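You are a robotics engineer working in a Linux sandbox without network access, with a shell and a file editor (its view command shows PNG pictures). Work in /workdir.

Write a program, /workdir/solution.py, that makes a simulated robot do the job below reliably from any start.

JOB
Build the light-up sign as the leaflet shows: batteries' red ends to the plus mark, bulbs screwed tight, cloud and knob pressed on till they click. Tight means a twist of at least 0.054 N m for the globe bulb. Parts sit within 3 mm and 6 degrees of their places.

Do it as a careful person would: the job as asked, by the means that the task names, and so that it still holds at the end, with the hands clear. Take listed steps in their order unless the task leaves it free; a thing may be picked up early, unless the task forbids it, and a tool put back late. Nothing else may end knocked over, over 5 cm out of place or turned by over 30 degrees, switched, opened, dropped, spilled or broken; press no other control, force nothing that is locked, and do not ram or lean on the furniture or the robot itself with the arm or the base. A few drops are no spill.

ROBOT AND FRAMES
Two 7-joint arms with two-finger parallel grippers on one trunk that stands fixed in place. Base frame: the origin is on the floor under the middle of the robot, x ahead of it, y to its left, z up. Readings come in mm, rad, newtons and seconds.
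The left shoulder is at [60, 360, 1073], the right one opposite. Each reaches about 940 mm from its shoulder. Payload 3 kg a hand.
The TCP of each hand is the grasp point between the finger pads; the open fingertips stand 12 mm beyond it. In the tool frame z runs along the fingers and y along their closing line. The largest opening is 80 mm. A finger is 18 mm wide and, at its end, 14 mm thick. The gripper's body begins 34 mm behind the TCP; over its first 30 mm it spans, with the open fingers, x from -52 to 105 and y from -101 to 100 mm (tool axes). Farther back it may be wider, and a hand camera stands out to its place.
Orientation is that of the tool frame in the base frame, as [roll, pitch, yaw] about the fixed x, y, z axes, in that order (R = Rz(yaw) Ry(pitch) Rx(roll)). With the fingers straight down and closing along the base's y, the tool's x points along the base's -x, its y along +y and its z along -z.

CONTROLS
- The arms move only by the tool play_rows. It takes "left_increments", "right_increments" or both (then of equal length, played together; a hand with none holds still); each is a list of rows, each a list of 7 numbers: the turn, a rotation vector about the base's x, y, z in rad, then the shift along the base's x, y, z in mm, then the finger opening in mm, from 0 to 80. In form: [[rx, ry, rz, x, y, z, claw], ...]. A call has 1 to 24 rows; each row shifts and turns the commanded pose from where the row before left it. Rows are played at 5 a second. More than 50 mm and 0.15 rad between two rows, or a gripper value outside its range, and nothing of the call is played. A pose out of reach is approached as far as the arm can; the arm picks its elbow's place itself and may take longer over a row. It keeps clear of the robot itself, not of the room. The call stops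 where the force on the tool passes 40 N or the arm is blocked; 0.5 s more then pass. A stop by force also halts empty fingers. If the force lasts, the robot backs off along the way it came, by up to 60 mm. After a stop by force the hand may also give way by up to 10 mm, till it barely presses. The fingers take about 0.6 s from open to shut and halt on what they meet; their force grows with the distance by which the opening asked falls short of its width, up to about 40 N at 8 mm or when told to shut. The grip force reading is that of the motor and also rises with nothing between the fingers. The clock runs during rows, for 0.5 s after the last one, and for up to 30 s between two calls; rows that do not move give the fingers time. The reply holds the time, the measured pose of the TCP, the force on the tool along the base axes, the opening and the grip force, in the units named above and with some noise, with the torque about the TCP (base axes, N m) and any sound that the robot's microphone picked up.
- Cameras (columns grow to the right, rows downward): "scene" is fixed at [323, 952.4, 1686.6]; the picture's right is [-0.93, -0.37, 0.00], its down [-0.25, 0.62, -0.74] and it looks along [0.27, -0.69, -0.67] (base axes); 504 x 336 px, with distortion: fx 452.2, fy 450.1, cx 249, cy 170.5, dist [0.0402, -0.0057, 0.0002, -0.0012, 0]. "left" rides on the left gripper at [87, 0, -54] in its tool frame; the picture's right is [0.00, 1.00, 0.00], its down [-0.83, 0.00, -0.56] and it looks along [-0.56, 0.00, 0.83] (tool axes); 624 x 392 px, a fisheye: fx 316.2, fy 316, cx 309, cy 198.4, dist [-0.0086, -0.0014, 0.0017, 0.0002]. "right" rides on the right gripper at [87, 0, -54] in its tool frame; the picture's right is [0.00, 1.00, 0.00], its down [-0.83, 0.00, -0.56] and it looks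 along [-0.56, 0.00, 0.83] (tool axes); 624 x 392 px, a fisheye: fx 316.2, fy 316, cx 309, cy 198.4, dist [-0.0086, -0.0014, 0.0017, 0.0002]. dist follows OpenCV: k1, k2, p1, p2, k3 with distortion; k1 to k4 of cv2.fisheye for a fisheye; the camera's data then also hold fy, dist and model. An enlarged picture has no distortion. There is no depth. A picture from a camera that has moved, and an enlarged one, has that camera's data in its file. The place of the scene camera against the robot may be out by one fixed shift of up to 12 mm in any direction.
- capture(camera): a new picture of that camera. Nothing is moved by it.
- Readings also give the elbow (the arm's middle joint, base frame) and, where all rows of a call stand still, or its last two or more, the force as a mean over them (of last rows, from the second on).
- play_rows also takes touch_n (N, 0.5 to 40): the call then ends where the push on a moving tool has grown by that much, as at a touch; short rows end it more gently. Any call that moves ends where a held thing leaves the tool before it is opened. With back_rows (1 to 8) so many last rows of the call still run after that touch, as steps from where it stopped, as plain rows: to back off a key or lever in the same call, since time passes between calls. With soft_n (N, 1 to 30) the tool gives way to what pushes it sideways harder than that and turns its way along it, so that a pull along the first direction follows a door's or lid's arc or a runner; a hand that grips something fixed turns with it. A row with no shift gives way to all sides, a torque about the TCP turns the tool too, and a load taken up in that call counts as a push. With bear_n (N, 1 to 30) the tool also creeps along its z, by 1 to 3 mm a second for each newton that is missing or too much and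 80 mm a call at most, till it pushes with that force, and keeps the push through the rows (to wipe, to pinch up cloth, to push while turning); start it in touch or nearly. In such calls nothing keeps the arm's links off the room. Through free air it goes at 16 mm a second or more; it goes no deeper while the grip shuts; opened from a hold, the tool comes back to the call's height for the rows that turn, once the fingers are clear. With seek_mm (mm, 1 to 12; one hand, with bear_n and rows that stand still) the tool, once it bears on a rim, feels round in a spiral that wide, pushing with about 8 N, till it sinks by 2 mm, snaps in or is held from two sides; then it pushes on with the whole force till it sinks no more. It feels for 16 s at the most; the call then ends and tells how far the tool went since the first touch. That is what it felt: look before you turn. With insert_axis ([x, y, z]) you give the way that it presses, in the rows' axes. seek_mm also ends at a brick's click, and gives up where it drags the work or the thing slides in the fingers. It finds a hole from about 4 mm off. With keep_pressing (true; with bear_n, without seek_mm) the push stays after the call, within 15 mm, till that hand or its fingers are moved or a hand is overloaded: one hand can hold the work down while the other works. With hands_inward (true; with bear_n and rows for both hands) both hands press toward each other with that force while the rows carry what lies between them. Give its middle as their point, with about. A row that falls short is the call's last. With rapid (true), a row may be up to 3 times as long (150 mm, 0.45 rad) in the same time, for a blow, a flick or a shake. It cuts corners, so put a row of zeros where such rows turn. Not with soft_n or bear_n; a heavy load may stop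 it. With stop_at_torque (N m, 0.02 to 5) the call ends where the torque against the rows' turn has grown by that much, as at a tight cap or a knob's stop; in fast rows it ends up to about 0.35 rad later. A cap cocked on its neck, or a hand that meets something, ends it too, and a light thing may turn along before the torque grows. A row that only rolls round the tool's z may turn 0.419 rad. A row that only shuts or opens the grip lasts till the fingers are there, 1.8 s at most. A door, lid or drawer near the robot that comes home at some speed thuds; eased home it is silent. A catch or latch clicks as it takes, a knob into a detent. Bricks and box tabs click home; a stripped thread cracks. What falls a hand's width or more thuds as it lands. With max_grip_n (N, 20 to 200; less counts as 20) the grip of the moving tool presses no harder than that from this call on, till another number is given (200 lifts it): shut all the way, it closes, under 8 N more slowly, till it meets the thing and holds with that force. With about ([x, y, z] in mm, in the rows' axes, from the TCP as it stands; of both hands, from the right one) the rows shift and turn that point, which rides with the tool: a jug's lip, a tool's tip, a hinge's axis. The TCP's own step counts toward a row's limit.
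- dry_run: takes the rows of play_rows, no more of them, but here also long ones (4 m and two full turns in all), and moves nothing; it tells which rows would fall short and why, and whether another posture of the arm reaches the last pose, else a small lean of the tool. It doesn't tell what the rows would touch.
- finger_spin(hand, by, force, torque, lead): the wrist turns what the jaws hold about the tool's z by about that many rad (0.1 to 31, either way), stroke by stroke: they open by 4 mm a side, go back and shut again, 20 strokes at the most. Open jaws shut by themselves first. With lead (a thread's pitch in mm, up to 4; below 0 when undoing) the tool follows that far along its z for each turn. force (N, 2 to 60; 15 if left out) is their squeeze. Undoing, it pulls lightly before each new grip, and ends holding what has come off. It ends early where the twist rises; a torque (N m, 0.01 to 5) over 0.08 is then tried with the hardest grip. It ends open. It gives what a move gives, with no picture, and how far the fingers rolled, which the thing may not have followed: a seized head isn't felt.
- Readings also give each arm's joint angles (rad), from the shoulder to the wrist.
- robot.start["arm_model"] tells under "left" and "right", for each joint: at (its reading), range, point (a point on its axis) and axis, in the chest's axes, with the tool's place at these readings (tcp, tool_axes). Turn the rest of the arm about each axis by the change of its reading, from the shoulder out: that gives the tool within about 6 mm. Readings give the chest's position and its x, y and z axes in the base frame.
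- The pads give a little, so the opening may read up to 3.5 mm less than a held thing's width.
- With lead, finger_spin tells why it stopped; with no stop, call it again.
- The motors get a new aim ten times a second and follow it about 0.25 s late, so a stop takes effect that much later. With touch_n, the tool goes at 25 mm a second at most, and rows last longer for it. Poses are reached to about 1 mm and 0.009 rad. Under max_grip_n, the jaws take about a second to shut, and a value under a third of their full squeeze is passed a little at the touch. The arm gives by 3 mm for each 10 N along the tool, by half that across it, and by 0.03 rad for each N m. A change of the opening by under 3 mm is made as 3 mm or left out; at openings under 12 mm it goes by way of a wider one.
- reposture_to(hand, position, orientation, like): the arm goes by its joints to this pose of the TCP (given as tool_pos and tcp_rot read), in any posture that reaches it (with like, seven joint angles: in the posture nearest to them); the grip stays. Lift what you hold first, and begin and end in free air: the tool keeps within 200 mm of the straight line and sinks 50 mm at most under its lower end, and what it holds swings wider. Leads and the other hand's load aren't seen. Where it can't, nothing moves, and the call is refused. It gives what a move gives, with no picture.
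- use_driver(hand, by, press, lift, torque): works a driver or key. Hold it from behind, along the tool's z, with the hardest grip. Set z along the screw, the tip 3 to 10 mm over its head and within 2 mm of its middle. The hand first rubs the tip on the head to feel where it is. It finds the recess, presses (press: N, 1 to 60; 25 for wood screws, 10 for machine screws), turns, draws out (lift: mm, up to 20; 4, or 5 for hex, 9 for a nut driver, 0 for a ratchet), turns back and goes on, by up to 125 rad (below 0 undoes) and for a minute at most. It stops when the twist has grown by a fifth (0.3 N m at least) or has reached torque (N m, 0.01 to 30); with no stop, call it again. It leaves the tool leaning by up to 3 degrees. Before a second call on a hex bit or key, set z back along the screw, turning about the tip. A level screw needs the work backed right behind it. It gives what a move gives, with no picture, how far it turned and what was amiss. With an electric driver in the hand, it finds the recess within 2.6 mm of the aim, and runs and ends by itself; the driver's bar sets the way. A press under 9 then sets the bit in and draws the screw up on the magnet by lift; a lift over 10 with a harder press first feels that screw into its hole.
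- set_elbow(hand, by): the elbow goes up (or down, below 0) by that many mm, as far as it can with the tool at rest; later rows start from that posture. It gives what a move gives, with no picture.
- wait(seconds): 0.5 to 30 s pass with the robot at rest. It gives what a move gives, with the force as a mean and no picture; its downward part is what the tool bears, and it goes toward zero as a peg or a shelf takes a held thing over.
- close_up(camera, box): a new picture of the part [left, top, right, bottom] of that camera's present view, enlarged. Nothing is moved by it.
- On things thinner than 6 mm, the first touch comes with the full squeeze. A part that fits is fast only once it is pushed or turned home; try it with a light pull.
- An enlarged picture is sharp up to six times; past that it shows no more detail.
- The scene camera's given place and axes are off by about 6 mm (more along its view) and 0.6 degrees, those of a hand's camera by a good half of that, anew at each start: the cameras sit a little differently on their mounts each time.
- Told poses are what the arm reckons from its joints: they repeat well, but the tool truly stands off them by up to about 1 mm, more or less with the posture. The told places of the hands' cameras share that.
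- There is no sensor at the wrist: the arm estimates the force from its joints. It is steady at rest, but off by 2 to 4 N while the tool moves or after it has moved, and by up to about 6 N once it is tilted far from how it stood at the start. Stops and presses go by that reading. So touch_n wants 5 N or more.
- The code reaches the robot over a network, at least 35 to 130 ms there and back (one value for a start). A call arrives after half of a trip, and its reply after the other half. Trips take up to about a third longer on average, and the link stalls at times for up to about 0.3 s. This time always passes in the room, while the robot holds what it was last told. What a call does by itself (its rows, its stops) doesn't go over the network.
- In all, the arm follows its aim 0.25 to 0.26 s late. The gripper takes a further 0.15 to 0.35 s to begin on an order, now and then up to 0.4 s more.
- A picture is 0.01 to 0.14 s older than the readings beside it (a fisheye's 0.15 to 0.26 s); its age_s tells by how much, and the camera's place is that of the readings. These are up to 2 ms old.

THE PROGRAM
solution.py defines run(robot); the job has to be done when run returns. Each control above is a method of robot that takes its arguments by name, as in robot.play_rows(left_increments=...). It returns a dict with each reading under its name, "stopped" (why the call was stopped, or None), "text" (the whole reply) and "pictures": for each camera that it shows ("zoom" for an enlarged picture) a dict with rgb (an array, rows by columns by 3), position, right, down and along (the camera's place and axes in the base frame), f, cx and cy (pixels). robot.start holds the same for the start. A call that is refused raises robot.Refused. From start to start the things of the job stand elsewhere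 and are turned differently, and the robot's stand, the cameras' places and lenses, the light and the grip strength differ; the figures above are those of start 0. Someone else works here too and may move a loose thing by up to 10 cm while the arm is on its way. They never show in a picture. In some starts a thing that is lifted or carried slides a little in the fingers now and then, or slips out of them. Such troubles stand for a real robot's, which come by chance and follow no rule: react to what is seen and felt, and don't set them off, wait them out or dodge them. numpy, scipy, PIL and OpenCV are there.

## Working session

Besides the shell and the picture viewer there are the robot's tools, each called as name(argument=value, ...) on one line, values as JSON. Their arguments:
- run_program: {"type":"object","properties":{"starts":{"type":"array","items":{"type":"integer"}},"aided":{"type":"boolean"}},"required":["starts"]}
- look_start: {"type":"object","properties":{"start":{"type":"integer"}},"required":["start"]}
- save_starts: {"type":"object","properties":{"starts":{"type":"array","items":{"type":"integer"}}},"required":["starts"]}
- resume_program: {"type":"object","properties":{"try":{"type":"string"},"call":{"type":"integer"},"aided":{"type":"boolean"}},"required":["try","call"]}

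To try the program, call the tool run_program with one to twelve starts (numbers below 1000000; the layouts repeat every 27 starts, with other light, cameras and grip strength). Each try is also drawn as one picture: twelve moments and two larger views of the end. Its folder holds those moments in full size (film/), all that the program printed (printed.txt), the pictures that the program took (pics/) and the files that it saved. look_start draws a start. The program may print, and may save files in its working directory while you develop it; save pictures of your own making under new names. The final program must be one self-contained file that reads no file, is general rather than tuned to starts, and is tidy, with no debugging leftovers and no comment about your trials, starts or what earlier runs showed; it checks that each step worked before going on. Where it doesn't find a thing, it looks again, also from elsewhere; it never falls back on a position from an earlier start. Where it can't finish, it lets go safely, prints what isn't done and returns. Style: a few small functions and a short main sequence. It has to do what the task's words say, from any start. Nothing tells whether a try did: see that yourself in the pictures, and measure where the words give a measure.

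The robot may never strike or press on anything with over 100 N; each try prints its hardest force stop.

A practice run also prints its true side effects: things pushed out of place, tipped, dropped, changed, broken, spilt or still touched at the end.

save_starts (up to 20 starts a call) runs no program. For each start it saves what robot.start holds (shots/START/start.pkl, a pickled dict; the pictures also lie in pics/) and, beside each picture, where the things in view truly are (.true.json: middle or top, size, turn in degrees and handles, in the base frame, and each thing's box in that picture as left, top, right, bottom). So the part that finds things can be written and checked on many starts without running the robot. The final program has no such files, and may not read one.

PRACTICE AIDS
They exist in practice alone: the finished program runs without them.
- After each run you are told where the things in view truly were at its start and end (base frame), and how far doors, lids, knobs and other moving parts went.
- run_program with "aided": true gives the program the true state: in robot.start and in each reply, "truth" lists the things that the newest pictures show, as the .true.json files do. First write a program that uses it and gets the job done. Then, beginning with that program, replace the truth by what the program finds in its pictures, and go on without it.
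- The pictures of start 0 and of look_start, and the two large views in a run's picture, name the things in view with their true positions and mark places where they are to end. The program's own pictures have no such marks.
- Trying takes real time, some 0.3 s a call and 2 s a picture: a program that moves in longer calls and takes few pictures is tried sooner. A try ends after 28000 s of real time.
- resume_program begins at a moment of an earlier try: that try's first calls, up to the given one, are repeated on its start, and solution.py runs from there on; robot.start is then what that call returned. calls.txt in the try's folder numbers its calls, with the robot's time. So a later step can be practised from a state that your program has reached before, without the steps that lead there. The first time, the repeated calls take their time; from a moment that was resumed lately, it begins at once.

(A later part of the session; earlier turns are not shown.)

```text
317.8 survey board(755 214 -91) holder(691 -149 89) rest(613 96 57) knob(576 -14 0) [0.5s]
   ratings board 0.87 holder 0.51 rest 0.63 knob 0.78
319.8 survey board(755 215 -91) holder(691 -148 89) rest(613 96 57) knob(576 -14 0) [0.4s]
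   ratings board 0.89 holder 0.51 rest 0.63 knob 0.77
319.8 best_stand bulb holder (691.0 -148.3 741.4 | 0.0 0.0 89.3) -> (691.0 -148.3 741.4 | 0.0 0.0 89.3) cost 0.6 [0.0s]
321.9 survey board(755 215 -91) holder(691 -148 89) rest(613 96 58) knob(575 -14 0) [0.4s]
   ratings board 0.88 holder 0.52 rest 0.63 knob 0.78
323.9 survey board(755 214 -91) holder(691 -149 89) rest(613 96 58) knob(576 -14 0) [0.4s]
   ratings board 0.88 holder 0.52 rest 0.63 knob 0.80
323.9 best_stand board (755.2 214.4 741.4 | 0.0 0.0 -91.4) -> (784.8 67.1 741.4 | 0.0 0.0 -89.8) cost 0.4 [0.0s]
   053_slide slide_back>slide>sight_board 0.91 (756.0 216.4 741.4 | 0.0 0.0 -91.4) d (1.1 -0.7 0.0 | 0.0 0.0 -0.2)
350.2 survey board(784 68 -89) holder(691 -148 89) rest(613 96 57) knob(575 -14 0) [0.4s]
   ratings board 0.82 holder 0.52 rest 0.63 knob 0.79

start 7: the program ran to its end; ended at 393 s after 267 calls; force stops 0; side effects: none; picture: runs/014_start7/film.png
truly, at the start (base frame, mm): sign board middle [776.0, 59.0, 757.0], turned -84.0 degrees; large star middle [778.0, 362.0, 751.0], turned -68.0 degrees; crescent moon middle [588.0, 343.0, 745.0], turned -128.0 degrees; globe bulb middle [605.0, -144.0, 767.0], turned -93.0 degrees; globe bulb middle [659.0, -147.0, 767.0], turned -93.0 degrees; globe bulb middle [714.0, -150.0, 767.0], turned -93.0 degrees; globe bulb middle [769.0, -152.0, 767.0], turned -93.0 degrees; globe bulb middle [824.0, -155.0, 767.0], turned -93.0 degrees; small battery middle [581.0, 59.0, 751.0], turned -88.0 degrees; small battery middle [623.0, 61.0, 751.0], turned -88.0 degrees; cloud cover middle [616.0, 186.0, 747.0], turned -71.0 degrees; dimmer knob middle [597.0, -48.0, 748.0], turned -81.0 degrees; battery rest middle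 [602.0, 60.0, 744.0], turned -88.0 degrees; bulb holder middle [714.0, -150.0, 749.0], turned -93.0 degrees
truly, at the end (base frame, mm): sign board middle [775.0, 57.0, 757.0], turned -86.0 degrees; large star middle [772.0, 117.0, 765.0], turned -86.0 degrees; crescent moon middle [832.0, 1.0, 759.0], turned -86.0 degrees; globe bulb middle [605.0, -144.0, 767.0], turned -93.0 degrees; globe bulb middle [659.0, -147.0, 767.0], turned -93.0 degrees; globe bulb middle [714.0, -150.0, 767.0], turned -93.0 degrees; globe bulb middle [769.0, -152.0, 767.0], turned -93.0 degrees; globe bulb middle [824.0, -155.0, 767.0], turned -93.0 degrees; cloud cover middle [732.0, -34.0, 777.0], turned -86.0 degrees; dimmer knob middle [597.0, -48.0, 748.0], turned -81.0 degrees
>slide>sight_board 0.92 (733.7 125.7 740.7 | 0.0 0.0 -86.1) d (0.2 0.8 0.0 | 0.0 0.0 0.1)
330.2 survey board(734 184 -87) holder(714 -151 87) rest(602 59 92) knob(595 -48 0) [0.4s]
   ratings board 0.83 holder 0.51 rest 0.60 knob 0.56
330.2 choose_grasp bulb (604.2 -145.8 778.7 | 0.0 0.0 -92.8) roll -5 short 0 seat (774.5 246.5 789.9 | 0.0 0.0 -56.8) short 0 [0.1s]
   050_sight sight>match>match 0.77 (604.5 -144.8 774.7 | 0.0 0.0 -1.4) d (-2.2 0.2 0.0 | 0.0 0.0 -1.4)
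   rating bulb 0.35
trouble: the bulb is not where it was
338.6 survey board(734 184 -87) holder(714 -152 87) rest(602 59 92) knob(596 -50 0) [0.5s]
   ratings board 0.84 holder 0.52 rest 0.60 knob 0.71
338.6 choose_grasp bulb (604.0 -146.1 778.7 | 0.0 0.0 -92.9) roll -5 short 0 seat (774.5 246.4 789.9 | 0.0 0.0 -56.8) short 0 [0.1s]
   052_sight sight>match>match 0.80 (604.7 -144.7 774.7 | 0.0 0.0 -2.1) d (-2.5 -0.7 0.0 | 0.0 0.0 -2.1)
   rating bulb 0.37
trouble: the bulb is not where it was
348.6 survey board(734 184 -87) holder(714 -152 87) rest(602 59 92) knob(597 -50 0) [0.4s]
   ratings board 0.85 holder 0.52 rest 0.60 knob 0.67
348.6 choose_grasp bulb (604.1 -146.2 778.7 | 0.0 0.0 -92.8) roll -5 short 0 seat (774.8 246.3 789.9 | 0.0 0.0 -56.8) short 0 [0.1s]
   054_sight sight>match>match 0.77 (604.5 -144.6 774.7 | 0.0 0.0 -1.6) d (-1.6 0.4 0.0 | 0.0 0.0 -1.6)
   rating bulb 0.36
trouble: the bulb is not where it was
not done: bulb
357.0 survey board(734 184 -87) holder(714 -151 87) rest(602 59 92) knob(595 -48 -0) [0.4s]
   ratings board 0.83 holder 0.51 rest 0.60 knob 0.61
359.2 survey board(734 184 -87) holder(714 -152 87) rest(602 59 92) knob(597 -50 -0) [0.5s]
   ratings board 0.83 holder 0.51 rest 0.60 knob 0.71
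359.2 best_stand bulb holder (713.9 -151.7 740.7 | 0.0 0.0 87.1) -> (713.9 -151.7 740.7 | 0.0 0.0 87.1) cost 0.3 [0.0s]
361.4 survey board(734 184 -87) holder(714 -152 87) rest(601 59 92) knob(597 -50 0) [0.4s]
   ratings board 0.85 holder 0.52 rest 0.60 knob 0.62
363.4 survey board(734 184 -87) holder(714 -152 87) rest(602 59 92) knob(596 -50 1) [0.4s]
   ratings board 0.83 holder 0.51 rest 0.60 knob 0.83
363.4 best_stand board (734.1 184.0 740.7 | 0.0 0.0 -86.8) -> (776.3 54.3 740.7 | 0.0 0.0 -86.3) cost 1.3 [0.0s]
   059_slide slide_back>slide>sight_board 0.94 (735.1 185.3 740.7 | 0.0 0.0 -86.8) d (0.1 -0.6 0.0 | 0.0 0.0 -0.0)
389.5 survey board(774 55 -86) holder(714 -151 87) rest(601 59 92) knob(595 -48 1) [0.4s]
   ratings board 0.79 holder 0.51 rest 0.60 knob 0.56

start 8: the program ran to its end; ended at 528 s after 310 calls; force stops 0; side effects: none; picture: runs/014_start8/film.png
truly, at the start (base frame, mm): sign board middle [806.0, 71.0, 757.0], turned -96.0 degrees; large star middle [753.0, 332.0, 751.0], turned -86.0 degrees; crescent moon middle [629.0, 293.0, 745.0], turned -121.0 degrees; globe bulb middle [597.0, -155.0, 767.0], turned -82.0 degrees; globe bulb middle [651.0, -147.0, 767.0], turned -82.0 degrees; globe bulb middle [706.0, -140.0, 767.0], turned -82.0 degrees; globe bulb middle [760.0, -133.0, 767.0], turned -82.0 degrees; globe bulb middle [815.0, -125.0, 767.0], turned -82.0 degrees; small battery middle [597.0, 38.0, 751.0], turned -80.0 degrees; small battery middle [638.0, 45.0, 751.0], turned -80.0 degrees; cloud cover middle [593.0, 186.0, 747.0], turned -74.0 degrees; dimmer knob middle [632.0, -39.0, 748.0], turned -76.0 degrees; battery rest middle [618.0, 41.0, 744.0], turned -80.0 degrees; bulb holder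 middle [706.0, -140.0, 749.0], turned -82.0 degrees
truly, at the end (base frame, mm): sign board middle [814.0, 66.0, 757.0], turned -96.0 degrees; large star middle [822.0, 127.0, 765.0], turned -96.0 degrees; crescent moon middle [859.0, 2.0, 759.0], turned -96.0 degrees; globe bulb middle [864.0, 121.0, 778.0], turned 146.0 degrees; globe bulb middle [651.0, -147.0, 767.0], turned -82.0 degrees; globe bulb middle [706.0, -140.0, 767.0], turned -82.0 degrees; globe bulb middle [760.0, -133.0, 767.0], turned -82.0 degrees; globe bulb middle [815.0, -125.0, 767.0], turned -82.0 degrees; cloud cover middle [755.0, -15.0, 777.0], turned -96.0 degrees; dimmer knob middle [632.0, -39.0, 748.0], turned -76.0 degrees
>sight_board 0.91 (759.2 215.8 739.5 | 0.0 0.0 -93.5) d (0.8 0.3 0.0 | 0.0 0.0 0.1)
466.6 survey board(753 214 -94) holder(703 -144 97) rest(616 39 99) knob(631 -43 -0) [0.4s]
   ratings board 0.81 holder 0.56 rest 0.61 knob 0.61
466.6 choose_grasp bulb (648.7 -150.6 777.5 | 0.0 0.0 -97.9) roll -12 short 0 seat (769.0 320.2 788.7 | 0.0 0.0 -48.8) short 0 [0.1s]
   057_sight sight>match>match 0.81 (651.1 -148.0 773.5 | 0.0 0.0 -0.4) d (-2.6 -0.4 0.0 | 0.0 0.0 -0.4)
   rating bulb 0.37
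trouble: the bulb is not where it was
475.3 survey board(753 213 -94) holder(703 -144 97) rest(616 39 99) knob(629 -40 0) [0.4s]
   ratings board 0.81 holder 0.56 rest 0.60 knob 0.56
475.3 choose_grasp bulb (648.9 -151.1 777.5 | 0.0 0.0 -98.0) roll -12 short 0 seat (769.5 320.0 788.7 | 0.0 0.0 -48.8) short 0 [0.1s]
   059_sight sight>match>match 0.78 (650.9 -148.2 773.5 | 0.0 0.0 0.6) d (-2.8 -0.7 0.0 | 0.0 0.0 0.6)
   rating bulb 0.35
trouble: the bulb is not where it was
484.0 survey board(753 213 -94) holder(703 -144 97) rest(616 39 99) knob(628 -41 -0) [0.4s]
   ratings board 0.81 holder 0.55 rest 0.61 knob 0.57
484.0 choose_grasp bulb (648.6 -150.9 777.5 | 0.0 0.0 -98.0) roll -12 short 0 seat (769.2 320.1 788.7 | 0.0 0.0 -48.8) short 0 [0.1s]
   061_sight sight>match>match 0.84 (651.1 -148.2 773.5 | 0.0 0.0 -1.4) d (-2.7 -0.3 0.0 | 0.0 0.0 -1.4)
   rating bulb 0.38
trouble: the bulb is not where it was
not done: bulb
492.6 survey board(753 213 -94) holder(703 -144 97) rest(616 39 99) knob(632 -43 -0) [0.4s]
   ratings board 0.80 holder 0.55 rest 0.61 knob 0.59
494.7 survey board(753 213 -94) holder(703 -144 97) rest(616 39 99) knob(629 -41 0) [0.4s]
   ratings board 0.80 holder 0.55 rest 0.60 knob 0.57
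494.7 best_stand bulb holder (703.3 -144.2 739.5 | 0.0 0.0 97.0) -> (703.3 -144.2 739.5 | 0.0 0.0 97.0) cost 0.1 [0.0s]
496.7 survey board(753 213 -94) holder(703 -144 97) rest(616 39 98) knob(632 -43 -0) [0.4s]
   ratings board 0.80 holder 0.53 rest 0.60 knob 0.61
498.7 survey board(753 213 -94) holder(703 -144 97) rest(616 39 99) knob(628 -40 -0) [0.4s]
   ratings board 0.81 holder 0.55 rest 0.60 knob 0.57
498.7 best_stand board (752.7 213.5 739.5 | 0.0 0.0 -93.8) -> (813.9 60.1 739.5 | 0.0 0.0 -97.7) cost 9.0 [0.0s]
   066_slide slide_back>slide>sight_board 0.92 (753.0 215.3 739.5 | 0.0 0.0 -93.9) d (1.2 0.4 0.0 | 0.0 0.0 -0.0)
524.3 survey board(813 62 -97) holder(703 -144 97) rest(616 39 98) knob(632 -43 -0) [0.4s]
   ratings board 0.81 holder 0.55 rest 0.60 knob 0.59

start 10: the program ran to its end; ended at 1117 s after 494 calls; force stops 0; side effects: none; picture: runs/014_start10/film.png
truly, at the start (base frame, mm): sign board middle [779.0, 76.0, 757.0], turned -84.0 degrees; large star middle [793.0, 347.0, 751.0], turned -76.0 degrees; crescent moon middle [644.0, 318.0, 745.0], turned -71.0 degrees; globe bulb middle [687.0, -155.0, 767.0], turned -82.0 degrees; globe bulb middle [741.0, -148.0, 767.0], turned -82.0 degrees; globe bulb middle [796.0, -141.0, 767.0], turned -82.0 degrees; globe bulb middle [850.0, -133.0, 767.0], turned -82.0 degrees; globe bulb middle [905.0, -126.0, 767.0], turned -82.0 degrees; small battery middle [595.0, 108.0, 751.0], turned -111.0 degrees; small battery middle [634.0, 93.0, 751.0], turned -111.0 degrees; cloud cover middle [588.0, 212.0, 747.0], turned -80.0 degrees; dimmer knob middle [607.0, 35.0, 748.0], turned -68.0 degrees; battery rest middle [615.0, 100.0, 744.0], turned -111.0 degrees;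 bulb holder middle [796.0, -141.0, 749.0], turned -82.0 degrees
truly, at the end (base frame, mm): sign board middle [775.0, 82.0, 757.0], turned -84.0 degrees; large star middle [770.0, 142.0, 765.0], turned -84.0 degrees; crescent moon middle [833.0, 28.0, 759.0], turned -84.0 degrees; globe bulb middle [813.0, 146.0, 778.0], turned 157.0 degrees; globe bulb middle [773.0, 190.0, 778.0], turned 157.0 degrees; globe bulb middle [783.0, 96.0, 778.0], turned 126.0 degrees; globe bulb middle [720.0, 166.0, 778.0], turned 129.0 degrees; globe bulb middle [726.0, 108.0, 778.0], turned 127.0 degrees; cloud cover middle [735.0, -10.0, 777.0], turned -84.0 degrees; dimmer knob middle [839.0, -25.0, 766.0], turned -31.0 degrees
.5 0.0 | 0.0 0.0 -0.0)
1005.8 pick knob hold (-0.2 0.0 -18.1 | -0.1 0.1 90.6) op 22.8 [0.2s]
   089_hold fit_part>insert>check_hold 0.79 (799.8 91.5 846.9 | 0.3 -0.2 25.1) d (0.7 -0.0 -0.1 | 0.1 0.7 0.0)
1010.5 check_hold kept (0.0 -0.0 0.5 | 0.1 0.7 -0.0) [0.1s]
   090_insert fit_part>insert>sight_board 0.99 (760.3 210.8 740.0 | 0.0 0.0 -95.3) d (0.3 -0.3 0.0 | 0.0 0.0 0.1)
   1019.2 insert>feel>move (801.4 93.9 785.3 | -0.3 -0.8 -65.5) F[-0.8  0.6  1. ] op 22.8: stopped in row 8 (left hand): TOUCH
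   1020.8 insert>feel>move (801.3 93.9 785.2 | 0.0 -0.8 -65.8) F[-0.5  0.8  1.3] op 22.8: stopped in row 6 (left hand): TOUCH
   1023.6 _run_code>fit_part>insert (801.0 93.9 776.5 | 0.2 -0.9 -65.8) F[-2.   0.2  1.4] op 22.8: the left tool went since the first touch: [-0.6, 0.0, -8.7] / stopped in row 3 (left hand): it sank and bears again, or is held from two sides; the commanded pose is now the measured one
1025.0 insert knob at (-0.4 0.6 1.0 | -1.0 -0.1 0.0) [0.3s]
   091_offset_at_seat fit_part>offset_at_seat>sight_board 1.00 (760.1 211.0 740.0 | 0.0 0.0 -95.4) d (-0.2 -0.1 0.0 | 0.0 0.0 -0.2)
   091_offset_at_seat _run_code>fit_part>offset_at_seat 0.97 (800.8 93.9 758.5 | 0.0 0.0 -95.4) d (-0.5 -0.3 0.0 | 0.0 0.0 -0.0)
1028.3 offset_at_seat 0.57 [0.2s]
   1040.2 _run_code>fit_part>press (801.6 94.7 786.1 | 0.5 -0.1 -95.6) F[-3.3  1.9 24.1] op 0.0: heard: snap
1040.2 press z 11.8 F [-3.3, 1.9, 24.1] [0.0s]
1045.3 survey board(759 210 -95) holder(644 -23 97) rest(614 100 69) [0.4s]
   ratings board 0.77 holder 0.50 rest 0.62
1047.4 survey board(759 210 -95) holder(644 -23 97) rest(613 100 69) [0.4s]
   ratings board 0.79 holder 0.50 rest 0.62
1047.4 best_stand bulb holder (643.9 -23.0 740.0 | 0.0 0.0 97.2) -> (794.2 -142.7 740.0 | 0.0 0.0 97.2) cost 0.4 [0.0s]
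1083.2 survey board(759 210 -95) holder(796 -144 97) rest(613 100 69) [0.4s]
   ratings board 0.77 holder 0.55 rest 0.62
1085.2 survey board(759 210 -95) holder(796 -144 97) rest(613 100 69) [0.4s]
   ratings board 0.78 holder 0.56 rest 0.62
1087.2 survey board(759 210 -95) holder(796 -144 97) rest(613 100 69) [0.4s]
   ratings board 0.77 holder 0.56 rest 0.62
1087.2 best_stand board (758.7 210.0 740.0 | 0.0 0.0 -95.3) -> (776.4 72.8 740.0 | 0.0 0.0 -84.5) cost 0.7 [0.0s]
   097_slide slide_back>slide>sight_board 0.85 (759.6 211.1 740.0 | 0.0 0.0 -95.4) d (-1.1 -0.7 0.0 | 0.0 0.0 0.1)
1113.1 survey board(774 81 -84) holder(796 -144 97) rest(613 100 69) [0.4s]
   ratings board 0.73 holder 0.57 rest 0.62

start 13: the program ran to its end; ended at 1105 s after 494 calls; force stops 0; side effects: none; picture: runs/014_start13/film.png
truly, at the start (base frame, mm): sign board middle [793.0, 72.0, 757.0], turned -90.0 degrees; large star middle [806.0, 379.0, 751.0], turned -82.0 degrees; crescent moon middle [612.0, 332.0, 745.0], turned -126.0 degrees; globe bulb middle [588.0, -113.0, 767.0], turned -94.0 degrees; globe bulb middle [643.0, -117.0, 767.0], turned -94.0 degrees; globe bulb middle [698.0, -121.0, 767.0], turned -94.0 degrees; globe bulb middle [752.0, -126.0, 767.0], turned -94.0 degrees; globe bulb middle [807.0, -130.0, 767.0], turned -94.0 degrees; small battery middle [596.0, 70.0, 751.0], turned -87.0 degrees; small battery middle [638.0, 72.0, 751.0], turned -87.0 degrees; cloud cover middle [600.0, 159.0, 747.0], turned -60.0 degrees; dimmer knob middle [641.0, -9.0, 748.0], turned -84.0 degrees; battery rest middle [617.0, 71.0, 744.0], turned -87.0 degrees; bulb holder middle [698.0, -121.0, 749.0], turned -94.0 degrees
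truly, at the end (base frame, mm): sign board middle [789.0, 67.0, 757.0], turned -90.0 degrees; large star middle [791.0, 127.0, 765.0], turned -90.0 degrees; crescent moon middle [841.0, 8.0, 759.0], turned -89.0 degrees; globe bulb middle [833.0, 127.0, 778.0], turned 121.0 degrees; globe bulb middle [798.0, 175.0, 778.0], turned 120.0 degrees; globe bulb middle [799.0, 80.0, 778.0], turned 154.0 degrees; globe bulb middle [742.0, 156.0, 778.0], turned 150.0 degrees; globe bulb middle [743.0, 98.0, 778.0], turned 123.0 degrees; cloud cover middle [740.0, -21.0, 777.0], turned -90.0 degrees; dimmer knob middle [842.0, -46.0, 766.0], turned -86.0 degrees
.1) d (-0.1 0.1 -0.0 | 0.0 0.0 -0.0)
988.0 offset_at_seat 0.17 [0.2s]
992.5 survey board(740 211 -87) holder(644 -74 115) rest(614 69 92) knob(641 -11 1) [0.4s]
   ratings board 0.80 holder 0.59 rest 0.60 knob 0.62
992.5 choose_grasp knob (640.7 -11.4 758.3 | 0.0 0.0 -74.1) roll 4 short 0 seat (798.3 100.5 775.6 | 0.0 0.0 -71.9) short 0 [0.0s]
   087_sight sight>match>match 0.97 (640.8 -9.6 740.3 | 0.0 0.0 2.0) d (-0.6 0.3 0.0 | 0.0 0.0 2.0)
   rating knob 0.83
   088_hold _run_code>fit_part>pick 0.89 (641.3 -9.4 740.3 | 0.0 0.0 1.0) d (0.0 0.5 0.0 | 0.0 0.0 0.0)
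1002.3 pick knob hold (0.5 -0.1 -17.7 | 0.0 0.1 74.7) op 22.7 [0.3s]
   089_hold fit_part>insert>check_hold 0.90 (797.9 100.9 847.1 | 0.8 0.1 2.7) d (0.3 0.0 -0.5 | 0.2 0.6 -0.0)
1006.7 check_hold kept (0.0 0.0 -0.2 | 0.2 0.6 0.0) [0.1s]
   090_insert fit_part>insert>sight_board 0.97 (741.6 213.0 740.3 | 0.0 0.0 -87.0) d (0.4 -0.4 0.0 | 0.0 0.0 -0.1)
1019.6 insert knob at (0.1 -0.3 0.9 | -1.0 0.1 0.2) [0.3s]
   091_offset_at_seat fit_part>offset_at_seat>sight_board 1.00 (741.8 212.6 740.3 | 0.0 0.0 -87.0) d (0.0 -1.3 0.0 | 0.0 0.0 0.1)
   091_offset_at_seat _run_code>fit_part>offset_at_seat 0.97 (799.7 102.9 758.8 | 0.0 0.0 -87.0) d (-0.4 0.2 0.0 | 0.0 0.0 0.0)
1022.9 offset_at_seat 0.48 [0.2s]
   1032.4 _run_code>fit_part>press (800.6 102.3 786.1 | 0.1 -0.0 -86.5) F[-3.7  0.4 16.4] op 0.0: heard: snap
1032.4 press z 11.5 F [-3.7, 0.4, 16.4] [0.0s]
1037.5 survey board(740 210 -87) holder(644 -74 115) rest(614 69 92) [0.4s]
   ratings board 0.76 holder 0.58 rest 0.61
1039.5 survey board(740 210 -87) holder(644 -74 115) rest(614 69 92) [0.4s]
   ratings board 0.80 holder 0.59 rest 0.60
1039.5 best_stand bulb holder (644.4 -74.0 740.3 | 0.0 0.0 115.4) -> (694.6 -123.9 740.3 | 0.0 0.0 85.4) cost 0.4 [0.0s]
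1069.9 survey board(740 210 -87) holder(697 -126 85) rest(614 69 92) [0.4s]
   ratings board 0.79 holder 0.65 rest 0.61
1072.0 survey board(740 210 -87) holder(697 -127 85) rest(614 69 92) [0.4s]
   ratings board 0.80 holder 0.66 rest 0.60
1074.0 survey board(740 211 -87) holder(697 -126 85) rest(614 70 92) [0.4s]
   ratings board 0.80 holder 0.66 rest 0.61
1074.0 best_stand board (740.4 210.7 740.3 | 0.0 0.0 -86.9) -> (788.6 64.2 740.3 | 0.0 0.0 -90.3) cost 0.8 [0.0s]
   097_slide slide_back>slide>sight_board 0.86 (740.9 212.1 740.3 | 0.0 0.0 -87.0) d (-1.5 -0.9 0.0 | 0.0 0.0 0.4)
1099.8 survey board(788 64 -90) holder(697 -126 85) rest(614 69 92) [0.3s]
   ratings board 0.76 holder 0.66 rest 0.61

start 27: the program ran to its end; ended at 522 s after 307 calls; force stops 0; side effects: none; picture: runs/014_start27/film.png
truly, at the start (base frame, mm): sign board middle [825.0, 69.0, 757.0], turned -84.0 degrees; large star middle [755.0, 353.0, 751.0], turned -87.0 degrees; crescent moon middle [603.0, 304.0, 745.0], turned -107.0 degrees; globe bulb middle [608.0, -132.0, 767.0], turned -96.0 degrees; globe bulb middle [663.0, -138.0, 767.0], turned -96.0 degrees; globe bulb middle [717.0, -143.0, 767.0], turned -96.0 degrees; globe bulb middle [772.0, -149.0, 767.0], turned -96.0 degrees; globe bulb middle [827.0, -154.0, 767.0], turned -96.0 degrees; small battery middle [601.0, 42.0, 751.0], turned -69.0 degrees; small battery middle [640.0, 57.0, 751.0], turned -69.0 degrees; cloud cover middle [616.0, 159.0, 747.0], turned -61.0 degrees; dimmer knob middle [630.0, -33.0, 748.0], turned -99.0 degrees; battery rest middle [621.0, 49.0, 744.0], turned -69.0 degrees; bulb holder middle [717.0, -143.0, 749.0], turned -96.0 degrees
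truly, at the end (base frame, mm): sign board middle [827.0, 64.0, 757.0], turned -86.0 degrees; large star middle [824.0, 124.0, 765.0], turned -86.0 degrees; crescent moon middle [883.0, 8.0, 759.0], turned -86.0 degrees; globe bulb middle [867.0, 127.0, 778.0], turned 124.0 degrees; globe bulb middle [663.0, -138.0, 767.0], turned -96.0 degrees; globe bulb middle [717.0, -143.0, 767.0], turned -96.0 degrees; globe bulb middle [772.0, -149.0, 767.0], turned -96.0 degrees; globe bulb middle [827.0, -154.0, 767.0], turned -96.0 degrees; cloud cover middle [783.0, -27.0, 777.0], turned -86.0 degrees; dimmer knob middle [630.0, -33.0, 748.0], turned -99.0 degrees
284.6 785.5 | 0.0 0.0 -88.5) d (-0.1 0.0 0.0 | 0.0 0.0 0.0)
455.0 offset_at_seat 0.12 [0.2s]
459.4 survey board(750 222 -88) holder(716 -145 84) rest(621 49 111) knob(628 -32 0) [0.4s]
   ratings board 0.82 holder 0.50 rest 0.58 knob 0.54
459.4 choose_grasp bulb (661.5 -139.1 778.3 | 0.0 0.0 -81.2) roll 4 short 0 seat (756.8 329.4 789.5 | 0.0 0.0 -43.4) short 0 [0.1s]
   059_sight sight>match>match 0.80 (662.6 -137.5 774.3 | 0.0 0.0 2.0) d (-2.9 0.3 0.0 | 0.0 0.0 2.0)
   rating bulb 0.37
trouble: the bulb is not where it was
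468.7 survey board(750 222 -88) holder(716 -145 84) rest(620 49 111) knob(630 -35 0) [0.5s]
   ratings board 0.82 holder 0.51 rest 0.60 knob 0.59
468.7 choose_grasp bulb (661.8 -139.0 778.3 | 0.0 0.0 -81.3) roll 3 short 0 seat (756.8 329.4 789.5 | 0.0 0.0 -43.4) short 0 [0.1s]
   061_sight sight>match>match 0.77 (662.5 -137.7 774.3 | 0.0 0.0 1.5) d (-2.6 -0.1 0.0 | 0.0 0.0 1.5)
   rating bulb 0.37
trouble: the bulb is not where it was
476.6 survey board(751 221 -88) holder(717 -145 84) rest(621 49 111) knob(631 -35 0) [0.4s]
   ratings board 0.82 holder 0.52 rest 0.60 knob 0.58
476.6 choose_grasp bulb (662.2 -139.4 778.3 | 0.0 0.0 -81.2) roll 3 short 0 seat (757.1 329.1 789.5 | 0.0 0.0 -43.4) short 0 [0.1s]
   063_sight sight>match>match 0.83 (662.5 -137.6 774.3 | 0.0 0.0 1.3) d (-3.1 -0.4 0.0 | 0.0 0.0 1.3)
   rating bulb 0.37
trouble: the bulb is not where it was
not done: bulb
484.4 survey board(750 222 -88) holder(716 -145 84) rest(621 49 111) knob(628 -32 0) [0.4s]
   ratings board 0.82 holder 0.52 rest 0.60 knob 0.54
486.3 survey board(750 222 -88) holder(717 -145 84) rest(621 49 111) knob(630 -35 0) [0.4s]
   ratings board 0.83 holder 0.50 rest 0.59 knob 0.60
486.3 best_stand bulb holder (716.6 -145.0 740.3 | 0.0 0.0 83.8) -> (716.6 -145.0 740.3 | 0.0 0.0 83.8) cost 0.3 [0.0s]
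488.3 survey board(750 222 -88) holder(717 -145 84) rest(621 49 111) knob(628 -32 0) [0.4s]
   ratings board 0.83 holder 0.50 rest 0.59 knob 0.53
490.3 survey board(751 221 -88) holder(717 -145 84) rest(621 49 111) knob(631 -35 0) [0.5s]
   ratings board 0.83 holder 0.53 rest 0.60 knob 0.59
490.3 best_stand board (750.5 221.4 740.3 | 0.0 0.0 -88.4) -> (827.4 55.0 740.3 | 0.0 0.0 -86.8) cost 1.4 [0.0s]
   068_slide slide_back>slide>sight_board 0.91 (750.7 222.7 740.3 | 0.0 0.0 -88.4) d (0.2 0.1 0.0 | 0.0 0.0 -0.2)
517.6 survey board(826 61 -87) holder(717 -145 84) rest(621 49 111) knob(628 -32 0) [0.4s]
   ratings board 0.71 holder 0.51 rest 0.59 knob 0.53

start 30: the program ran to its end; ended at 1185 s after 534 calls; force stops 0; side effects: none; picture: runs/014_start30/film.png
truly, at the start (base frame, mm): sign board middle [799.0, 54.0, 757.0], turned -89.0 degrees; large star middle [767.0, 327.0, 751.0], turned -70.0 degrees; crescent moon middle [627.0, 357.0, 745.0], turned -93.0 degrees; globe bulb middle [635.0, -149.0, 767.0], turned -87.0 degrees; globe bulb middle [690.0, -146.0, 767.0], turned -87.0 degrees; globe bulb middle [745.0, -143.0, 767.0], turned -87.0 degrees; globe bulb middle [800.0, -140.0, 767.0], turned -87.0 degrees; globe bulb middle [855.0, -138.0, 767.0], turned -87.0 degrees; small battery middle [578.0, 104.0, 751.0], turned -92.0 degrees; small battery middle [620.0, 103.0, 751.0], turned -92.0 degrees; cloud cover middle [617.0, 197.0, 747.0], turned -99.0 degrees; dimmer knob middle [661.0, 28.0, 748.0], turned -93.0 degrees; bulb holder middle [745.0, -143.0, 749.0], turned -87.0 degrees; battery rest middle [599.0, 103.0, 744.0], turned -92.0 degrees
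truly, at the end (base frame, mm): sign board middle [795.0, 44.0, 757.0], turned -88.0 degrees; large star middle [795.0, 104.0, 765.0], turned -88.0 degrees; crescent moon middle [850.0, -14.0, 759.0], turned -88.0 degrees; globe bulb middle [837.0, 106.0, 778.0], turned 123.0 degrees; globe bulb middle [801.0, 152.0, 778.0], turned 154.0 degrees; globe bulb middle [804.0, 57.0, 778.0], turned 125.0 degrees; globe bulb middle [746.0, 132.0, 778.0], turned 122.0 degrees; globe bulb middle [748.0, 74.0, 778.0], turned -177.0 degrees; cloud cover middle [749.0, -45.0, 777.0], turned -88.0 degrees; dimmer knob middle [851.0, -67.0, 766.0], turned -62.0 degrees
0.0 | 0.0 0.0 0.0)
1063.8 offset_at_seat 0.16 [0.2s]
1068.2 survey board(773 301 -89) holder(626 -41 93) rest(599 104 89) knob(659 30 0) [0.4s]
   ratings board 0.72 holder 0.47 rest 0.60 knob 0.55
1068.2 choose_grasp knob (658.9 29.5 758.2 | 0.0 0.0 -75.0) roll -1 short 0 seat (826.6 189.2 775.5 | 0.0 0.0 -43.9) short 0 [0.0s]
   093_sight sight>match>match 0.94 (661.1 28.9 740.2 | 0.0 0.0 -0.5) d (-0.6 -0.0 0.0 | 0.0 0.0 -0.5)
   rating knob 0.81
   094_hold _run_code>fit_part>pick 0.83 (660.6 28.9 740.2 | 0.0 0.0 0.5) d (-0.1 -0.5 0.0 | 0.0 0.0 0.0)
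1077.7 pick knob hold (-0.3 0.1 -17.4 | -0.4 -0.2 75.1) op 23.1 [0.3s]
   095_hold fit_part>insert>check_hold 0.89 (827.4 188.7 848.0 | 0.8 0.6 30.9) d (0.5 0.2 -0.2 | -0.5 0.9 0.0)
1082.3 check_hold kept (0.0 0.2 0.2 | -0.5 0.9 0.0) [0.1s]
   096_insert fit_part>insert>sight_board 1.00 (774.3 301.3 740.2 | 0.0 0.0 -89.1) d (0.2 0.3 0.0 | 0.0 0.0 -0.5)
1092.7 insert knob at (-0.2 -0.0 1.6 | -1.0 -0.7 -0.1) [0.3s]
   097_offset_at_seat fit_part>offset_at_seat>sight_board 1.00 (774.5 301.2 740.2 | 0.0 0.0 -89.1) d (-0.8 -1.0 0.0 | 0.0 0.0 0.3)
   097_offset_at_seat _run_code>fit_part>offset_at_seat 0.99 (828.4 189.1 758.7 | 0.0 0.0 -89.1) d (-0.0 0.1 0.0 | 0.0 0.0 -0.0)
1095.8 offset_at_seat 0.09 [0.2s]
   1103.6 _run_code>fit_part>press (830.0 189.1 786.5 | -0.1 -0.4 -90.0) F[ 0.4  2.1 10.9] op 0.0: heard: snap
1103.6 press z 12.0 F [0.4, 2.1, 10.9] [0.0s]
1108.7 survey board(772 301 -89) holder(624 -41 93) rest(599 104 89) [1.7s]
   ratings board 0.74 holder 0.44 rest 0.60
1112.1 survey board(772 301 -89) holder(624 -41 93) rest(599 103 89) [0.3s]
   ratings board 0.72 holder 0.47 rest 0.60
1112.1 best_stand bulb holder (624.1 -41.4 740.2 | 0.0 0.0 92.8) -> (744.3 -141.0 740.2 | 0.0 0.0 93.0) cost 0.6 [0.0s]
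1145.5 survey board(772 301 -89) holder(747 -139 93) rest(599 104 89) [0.4s]
   ratings board 0.72 holder 0.63 rest 0.60
1147.4 survey board(772 301 -89) holder(747 -139 93) rest(599 104 89) [0.4s]
   ratings board 0.73 holder 0.64 rest 0.60
1149.4 survey board(772 301 -89) holder(746 -139 93) rest(599 104 89) [0.4s]
   ratings board 0.74 holder 0.64 rest 0.60
1149.4 best_stand board (771.9 301.4 740.2 | 0.0 0.0 -89.0) -> (794.6 45.4 740.2 | 0.0 0.0 -88.6) cost 16.1 [0.0s]
   103_slide slide_back>slide>sight_board 0.88 (773.7 301.5 740.2 | 0.0 0.0 -88.9) d (-1.7 -1.2 0.0 | 0.0 0.0 0.2)
1181.0 survey board(794 45 -88) holder(747 -139 93) rest(599 104 89) [0.4s]
   ratings board 0.72 holder 0.64 rest 0.60

start 39: the program ran to its end; ended at 1133 s after 500 calls; force stops 0; side effects: none; picture: runs/014_start39/film.png
truly, at the start (base frame, mm): sign board middle [807.0, 79.0, 757.0], turned -94.0 degrees; large star middle [795.0, 383.0, 751.0], turned -61.0 degrees; crescent moon middle [652.0, 314.0, 745.0], turned -94.0 degrees; globe bulb middle [634.0, -110.0, 767.0], turned -91.0 degrees; globe bulb middle [689.0, -112.0, 767.0], turned -91.0 degrees; globe bulb middle [744.0, -113.0, 767.0], turned -91.0 degrees; globe bulb middle [799.0, -114.0, 767.0], turned -91.0 degrees; globe bulb middle [853.0, -115.0, 767.0], turned -91.0 degrees; small battery middle [574.0, 108.0, 751.0], turned -70.0 degrees; small battery middle [613.0, 122.0, 751.0], turned -70.0 degrees; cloud cover middle [634.0, 228.0, 747.0], turned -98.0 degrees; dimmer knob middle [581.0, 11.0, 748.0], turned -73.0 degrees; bulb holder middle [744.0, -113.0, 749.0], turned -91.0 degrees; battery rest middle [594.0, 115.0, 744.0], turned -70.0 degrees
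truly, at the end (base frame, mm): sign board middle [807.0, 79.0, 757.0], turned -93.0 degrees; large star middle [806.0, 147.0, 765.0], turned -21.0 degrees; crescent moon middle [855.0, 16.0, 759.0], turned -93.0 degrees; globe bulb middle [854.0, 137.0, 778.0], turned 119.0 degrees; globe bulb middle [822.0, 186.0, 778.0], turned 120.0 degrees; globe bulb middle [817.0, 91.0, 778.0], turned 148.0 degrees; globe bulb middle [765.0, 171.0, 778.0], turned 149.0 degrees; globe bulb middle [762.0, 112.0, 778.0], turned -152.0 degrees; cloud cover middle [753.0, -6.0, 777.0], turned -93.0 degrees; dimmer knob middle [853.0, -37.0, 766.0], turned -75.0 degrees
.0 0.0)
1025.7 pick knob hold (-0.7 0.0 -18.2 | 0.1 0.0 44.9) op 22.8 [0.3s]
   092_hold fit_part>insert>check_hold 0.86 (758.1 -8.0 846.6 | 0.2 0.8 -13.9) d (0.5 0.0 -0.2 | -0.3 0.8 -0.0)
1030.2 check_hold kept (0.0 0.0 0.3 | -0.3 0.8 -0.0) [0.1s]
   093_insert fit_part>insert>sight_board 1.00 (735.5 115.0 740.7 | 0.0 0.0 -103.9) d (-0.8 -0.8 0.0 | 0.0 0.0 0.2)
   1037.3 insert>feel>move (758.8 -7.7 786.3 | 0.5 -0.9 -58.8) F[0.4 0.9 0.2] op 22.8: stopped in row 9 (left hand): TOUCH
   1039.1 insert>feel>move (758.8 -7.6 786.2 | 0.5 -0.9 -58.8) F[0.7 1.2 0.3] op 22.8: stopped in row 6 (left hand): TOUCH
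   1042.1 _run_code>fit_part>insert (758.5 -7.4 777.3 | 0.1 -1.0 -58.8) F[-1.   1.7  1.6] op 22.8: the left tool went since the first touch: [-0.5, 0.4, -8.9] / stopped in row 3 (left hand): it sank and bears again, or is held from two sides; the commanded pose is now the measured one
1043.3 insert knob at (-0.5 0.1 1.0 | -0.5 -0.7 0.0) [0.3s]
   094_offset_at_seat fit_part>offset_at_seat>sight_board 1.00 (735.7 115.1 740.7 | 0.0 0.0 -104.1) d (-0.8 -1.1 0.0 | 0.0 0.0 0.4)
   094_offset_at_seat _run_code>fit_part>offset_at_seat 0.99 (758.4 -6.9 759.2 | 0.0 0.0 -104.1) d (-0.4 -0.1 0.0 | 0.0 0.0 0.0)
1046.5 offset_at_seat 0.36 [0.2s]
   1058.7 _run_code>fit_part>press (758.1 -7.6 787.1 | 0.4 -0.0 -104.0) F[-2.2  1.7 24.7] op 0.0: heard: snap
1058.7 press z 12.1 F [-2.2, 1.7, 24.7] [0.0s]
1064.2 survey board(734 114 -104) holder(623 -114 108) rest(592 114 109) [1.7s]
   ratings board 0.82 holder 0.44 rest 0.59
1067.5 survey board(733 114 -104) holder(622 -114 109) rest(592 114 110) [1.8s]
   ratings board 0.82 holder 0.45 rest 0.59
1067.5 best_stand bulb holder (622.3 -114.3 740.7 | 0.0 0.0 108.5) -> (741.8 -113.7 740.7 | 0.0 0.0 88.6) cost 0.5 [0.0s]
1101.4 survey board(734 114 -104) holder(744 -115 89) rest(592 114 109) [0.4s]
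   ratings board 0.83 holder 0.65 rest 0.58
1103.4 survey board(734 114 -104) holder(744 -115 89) rest(592 114 110) [0.4s]
   ratings board 0.82 holder 0.66 rest 0.59
1105.4 survey board(733 114 -104) holder(743 -115 89) rest(592 114 109) [0.4s]
   ratings board 0.82 holder 0.66 rest 0.59
1105.4 best_stand board (733.4 114.3 740.7 | 0.0 0.0 -103.9) -> (805.7 76.8 740.7 | 0.0 0.0 -93.2) cost 0.8 [0.0s]
   100_slide slide_back>slide>sight_board 0.86 (735.1 115.2 740.7 | 0.0 0.0 -104.0) d (-0.9 -0.1 0.0 | 0.0 0.0 0.1)
1129.3 survey board(805 78 -93) holder(743 -115 89) rest(592 114 110) [0.3s]
   ratings board 0.75 holder 0.65 rest 0.58

start 32: the program ran to its end; ended at 888 s after 417 calls; force stops 0; side effects: none; picture: runs/014_start32/film.png
truly, at the start (base frame, mm): sign board middle [785.0, 77.0, 757.0], turned -85.0 degrees; large star middle [826.0, 342.0, 751.0], turned -90.0 degrees; crescent moon middle [643.0, 365.0, 745.0], turned -105.0 degrees; globe bulb middle [692.0, -122.0, 767.0], turned -95.0 degrees; globe bulb middle [747.0, -127.0, 767.0], turned -95.0 degrees; globe bulb middle [802.0, -132.0, 767.0], turned -95.0 degrees; globe bulb middle [856.0, -137.0, 767.0], turned -95.0 degrees; globe bulb middle [911.0, -142.0, 767.0], turned -95.0 degrees; small battery middle [580.0, 105.0, 751.0], turned -72.0 degrees; small battery middle [620.0, 118.0, 751.0], turned -72.0 degrees; cloud cover middle [612.0, 222.0, 747.0], turned -68.0 degrees; dimmer knob middle [589.0, 40.0, 748.0], turned -117.0 degrees; bulb holder middle [802.0, -132.0, 749.0], turned -95.0 degrees; battery rest middle [600.0, 112.0, 744.0], turned -72.0 degrees
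truly, at the end (base frame, mm): sign board middle [782.0, 71.0, 757.0], turned -85.0 degrees; large star middle [778.0, 132.0, 765.0], turned -85.0 degrees; crescent moon middle [838.0, 16.0, 759.0], turned -85.0 degrees; globe bulb middle [700.0, -133.0, 767.0], turned -96.0 degrees; globe bulb middle [821.0, 135.0, 778.0], turned 125.0 degrees; globe bulb middle [782.0, 179.0, 778.0], turned 125.0 degrees; globe bulb middle [790.0, 84.0, 778.0], turned 128.0 degrees; globe bulb middle [918.0, -154.0, 767.0], turned -95.0 degrees; cloud cover middle [740.0, -20.0, 777.0], turned -85.0 degrees; dimmer knob middle [589.0, 40.0, 748.0], turned -117.0 degrees
t(600 112 107) knob(588 40 -0) [1.4s]
   ratings board 0.77 holder 0.38 rest 0.63 knob 0.76
772.0 choose_grasp bulb (682.7 -33.8 778.9 | 0.0 0.0 -81.0) roll -4 short 0 seat (710.1 270.6 790.1 | 0.0 0.0 -50.9) short 0 [0.1s]
   075_sight sight>match>match 0.16 (701.6 -22.9 774.9 | 0.0 0.0 0.1) d (-0.3 -1.4 0.0 | 0.0 0.0 0.1)
   rating bulb 0.05
trouble: the bulb is not where it was
781.0 survey board(747 177 -96) holder(631 -29 84) rest(600 111 107) knob(588 39 -0) [1.4s]
   ratings board 0.77 holder 0.41 rest 0.62 knob 0.74
781.0 choose_grasp bulb (685.4 -34.6 778.9 | 0.0 0.0 -81.1) roll -4 short 0 seat (709.9 270.2 790.1 | 0.0 0.0 -50.8) short 0 [0.1s]
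   077_sight sight>match>match 0.00 (702.0 -22.8 774.9 | 0.0 0.0 0.1) d (0.1 -0.3 0.0 | 0.0 0.0 0.1)
   rating bulb 0.00
trouble: the bulb is not where it was
789.9 survey board(747 177 -96) holder(631 -29 84) rest(600 111 107) knob(588 39 -0) [1.8s]
   ratings board 0.78 holder 0.39 rest 0.63 knob 0.76
789.9 choose_grasp bulb (685.8 -34.5 778.9 | 0.0 0.0 -81.1) roll -4 short 0 seat (710.1 270.3 790.1 | 0.0 0.0 -50.9) short 0 [0.1s]
   079_sight sight>match>match 0.00 (708.1 -23.5 774.9 | 0.0 0.0 0.0) d (-0.5 -1.7 0.0 | 0.0 0.0 0.0)
   rating bulb 0.00
trouble: the bulb is not where it was
not done: bulb
803.5 survey board(747 177 -96) holder(668 -31 84) rest(600 112 107) knob(588 40 -0) [3.2s]
   ratings board 0.78 holder 0.42 rest 0.62 knob 0.76
807.6 survey board(747 177 -96) holder(628 -28 84) rest(600 112 107) knob(588 40 -0) [1.7s]
   ratings board 0.79 holder 0.38 rest 0.62 knob 0.74
807.6 best_stand bulb holder (628.1 -27.9 740.9 | 0.0 0.0 84.0) -> (806.4 -142.1 740.9 | 0.0 0.0 84.1) cost 31.4 [0.0s]
847.0 survey board(747 177 -96) holder(808 -146 84) rest(600 112 107) knob(588 40 -0) [1.8s]
   ratings board 0.78 holder 0.43 rest 0.62 knob 0.75
850.4 survey board(747 177 -96) holder(808 -146 84) rest(600 111 107) knob(588 39 -0) [1.8s]
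   ratings board 0.79 holder 0.45 rest 0.62 knob 0.76
853.8 survey board(747 177 -96) holder(808 -146 84) rest(600 112 107) knob(588 40 -0) [1.8s]
   ratings board 0.79 holder 0.45 rest 0.63 knob 0.76
853.8 best_stand board (747.1 176.9 740.9 | 0.0 0.0 -95.8) -> (783.0 67.2 740.9 | 0.0 0.0 -85.7) cost 2.1 [0.0s]
   086_slide slide_back>slide>sight_board 0.90 (748.2 178.3 740.9 | 0.0 0.0 -95.9) d (0.2 -0.3 0.0 | 0.0 0.0 0.1)
881.5 survey board(780 69 -85) holder(808 -146 84) rest(600 112 107) knob(588 40 -0) [1.8s]
   ratings board 0.77 holder 0.44 rest 0.63 knob 0.75

start 36: the program ran to its end; ended at 1144 s after 509 calls; force stops 0; side effects: none; picture: runs/014_start36/film.png
truly, at the start (base frame, mm): sign board middle [772.0, 66.0, 757.0], turned -90.0 degrees; large star middle [813.0, 318.0, 751.0], turned -80.0 degrees; crescent moon middle [618.0, 271.0, 745.0], turned -122.0 degrees; globe bulb middle [586.0, -160.0, 767.0], turned -89.0 degrees; globe bulb middle [641.0, -159.0, 767.0], turned -89.0 degrees; globe bulb middle [696.0, -158.0, 767.0], turned -89.0 degrees; globe bulb middle [751.0, -157.0, 767.0], turned -89.0 degrees; globe bulb middle [806.0, -156.0, 767.0], turned -89.0 degrees; small battery middle [603.0, 83.0, 751.0], turned -74.0 degrees; small battery middle [644.0, 94.0, 751.0], turned -74.0 degrees; cloud cover middle [606.0, 181.0, 747.0], turned -91.0 degrees; dimmer knob middle [569.0, 22.0, 748.0], turned -89.0 degrees; bulb holder middle [696.0, -158.0, 749.0], turned -89.0 degrees; battery rest middle [623.0, 89.0, 744.0], turned -74.0 degrees; leaflet middle [1032.0, 64.0, 873.0], turned -89.0 degrees
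truly, at the end (base frame, mm): sign board middle [768.0, 53.0, 757.0], turned -89.0 degrees; large star middle [768.0, 113.0, 765.0], turned -89.0 degrees; crescent moon middle [821.0, -6.0, 759.0], turned -89.0 degrees; globe bulb middle [811.0, 114.0, 778.0], turned 124.0 degrees; globe bulb middle [776.0, 161.0, 778.0], turned 153.0 degrees; globe bulb middle [777.0, 66.0, 778.0], turned 151.0 degrees; globe bulb middle [720.0, 142.0, 778.0], turned 153.0 degrees; globe bulb middle [721.0, 83.0, 778.0], turned 152.0 degrees; cloud cover middle [720.0, -35.0, 777.0], turned -89.0 degrees; dimmer knob middle [822.0, -59.0, 766.0], turned -59.0 degrees
| 0.0 0.0 -0.0)
1017.7 offset_at_seat 0.17 [0.2s]
1022.4 survey board(771 250 -95) holder(654 -47 111) rest(623 89 106) knob(568 21 0) [0.4s]
   ratings board 0.73 holder 0.64 rest 0.63 knob 0.77
1022.4 choose_grasp knob (568.2 20.5 758.2 | 0.0 0.0 -90.0) roll -11 short 0 seat (813.4 133.3 775.5 | 0.0 0.0 -64.6) short 0 [0.0s]
   087_sight sight>match>match 0.94 (568.5 21.6 740.2 | 0.0 0.0 -2.9) d (0.1 0.3 0.0 | 0.0 0.0 -2.9)
   rating knob 0.81
   088_hold _run_code>fit_part>pick 0.83 (567.7 21.5 740.2 | 0.0 0.0 0.1) d (0.1 -0.8 0.0 | 0.0 0.0 -0.0)
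1032.6 pick knob hold (0.7 -0.1 -18.8 | 0.2 0.5 90.3) op 22.5 [0.2s]
   089_hold fit_part>insert>check_hold 0.90 (813.4 132.7 845.9 | 0.8 0.1 25.6) d (0.1 -0.5 -0.5 | -0.2 0.9 0.0)
1037.6 check_hold kept (0.0 -0.5 -0.4 | -0.2 0.9 0.0) [0.1s]
   090_insert fit_part>insert>sight_board 0.97 (772.5 250.3 740.2 | 0.0 0.0 -94.7) d (0.0 0.4 0.0 | 0.0 0.0 -0.6)
1051.3 insert knob at (0.5 0.7 -0.1 | -1.0 -0.1 0.1) [0.4s]
   091_offset_at_seat fit_part>offset_at_seat>sight_board 1.00 (772.5 250.0 740.2 | 0.0 0.0 -94.8) d (-1.1 0.5 0.0 | 0.0 0.0 -0.4)
   091_offset_at_seat _run_code>fit_part>offset_at_seat 0.97 (814.5 133.5 758.7 | 0.0 0.0 -94.8) d (-0.6 -0.2 0.0 | 0.0 0.0 0.0)
1054.5 offset_at_seat 0.63 [0.3s]
   1066.5 _run_code>fit_part>press (815.3 133.7 786.6 | 0.4 -0.2 -94.7) F[-3.8  0.3 23.9] op 0.0: heard: snap
1066.5 press z 12.1 F [-3.8, 0.3, 23.9] [0.0s]
1073.3 survey board(771 250 -95) holder(654 -46 111) rest(623 89 106) [0.3s]
   ratings board 0.74 holder 0.63 rest 0.63
1075.3 survey board(771 250 -95) holder(654 -47 111) rest(623 89 106) [0.3s]
   ratings board 0.75 holder 0.64 rest 0.63
1075.3 best_stand bulb holder (654.0 -46.7 740.2 | 0.0 0.0 111.0) -> (694.7 -157.0 740.2 | 0.0 0.0 91.1) cost 0.4 [0.0s]
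1107.1 survey board(771 249 -95) holder(694 -157 92) rest(623 89 106) [0.4s]
   ratings board 0.75 holder 0.59 rest 0.63
1109.3 survey board(770 250 -95) holder(695 -156 91) rest(623 89 106) [0.4s]
   ratings board 0.75 holder 0.60 rest 0.63
1111.4 survey board(770 250 -95) holder(694 -155 91) rest(623 89 106) [0.4s]
   ratings board 0.74 holder 0.59 rest 0.64
1111.4 best_stand board (770.4 249.8 740.2 | 0.0 0.0 -94.6) -> (766.1 48.5 740.2 | 0.0 0.0 -89.4) cost 0.3 [0.0s]
   097_slide slide_back>slide>sight_board 0.85 (772.3 250.3 740.2 | 0.0 0.0 -94.6) d (-0.3 -1.2 -0.0 | 0.0 0.0 -0.0)
1140.4 survey board(767 55 -89) holder(697 -155 92) rest(624 90 106) [0.4s]
   ratings board 0.75 holder 0.60 rest 0.63
```

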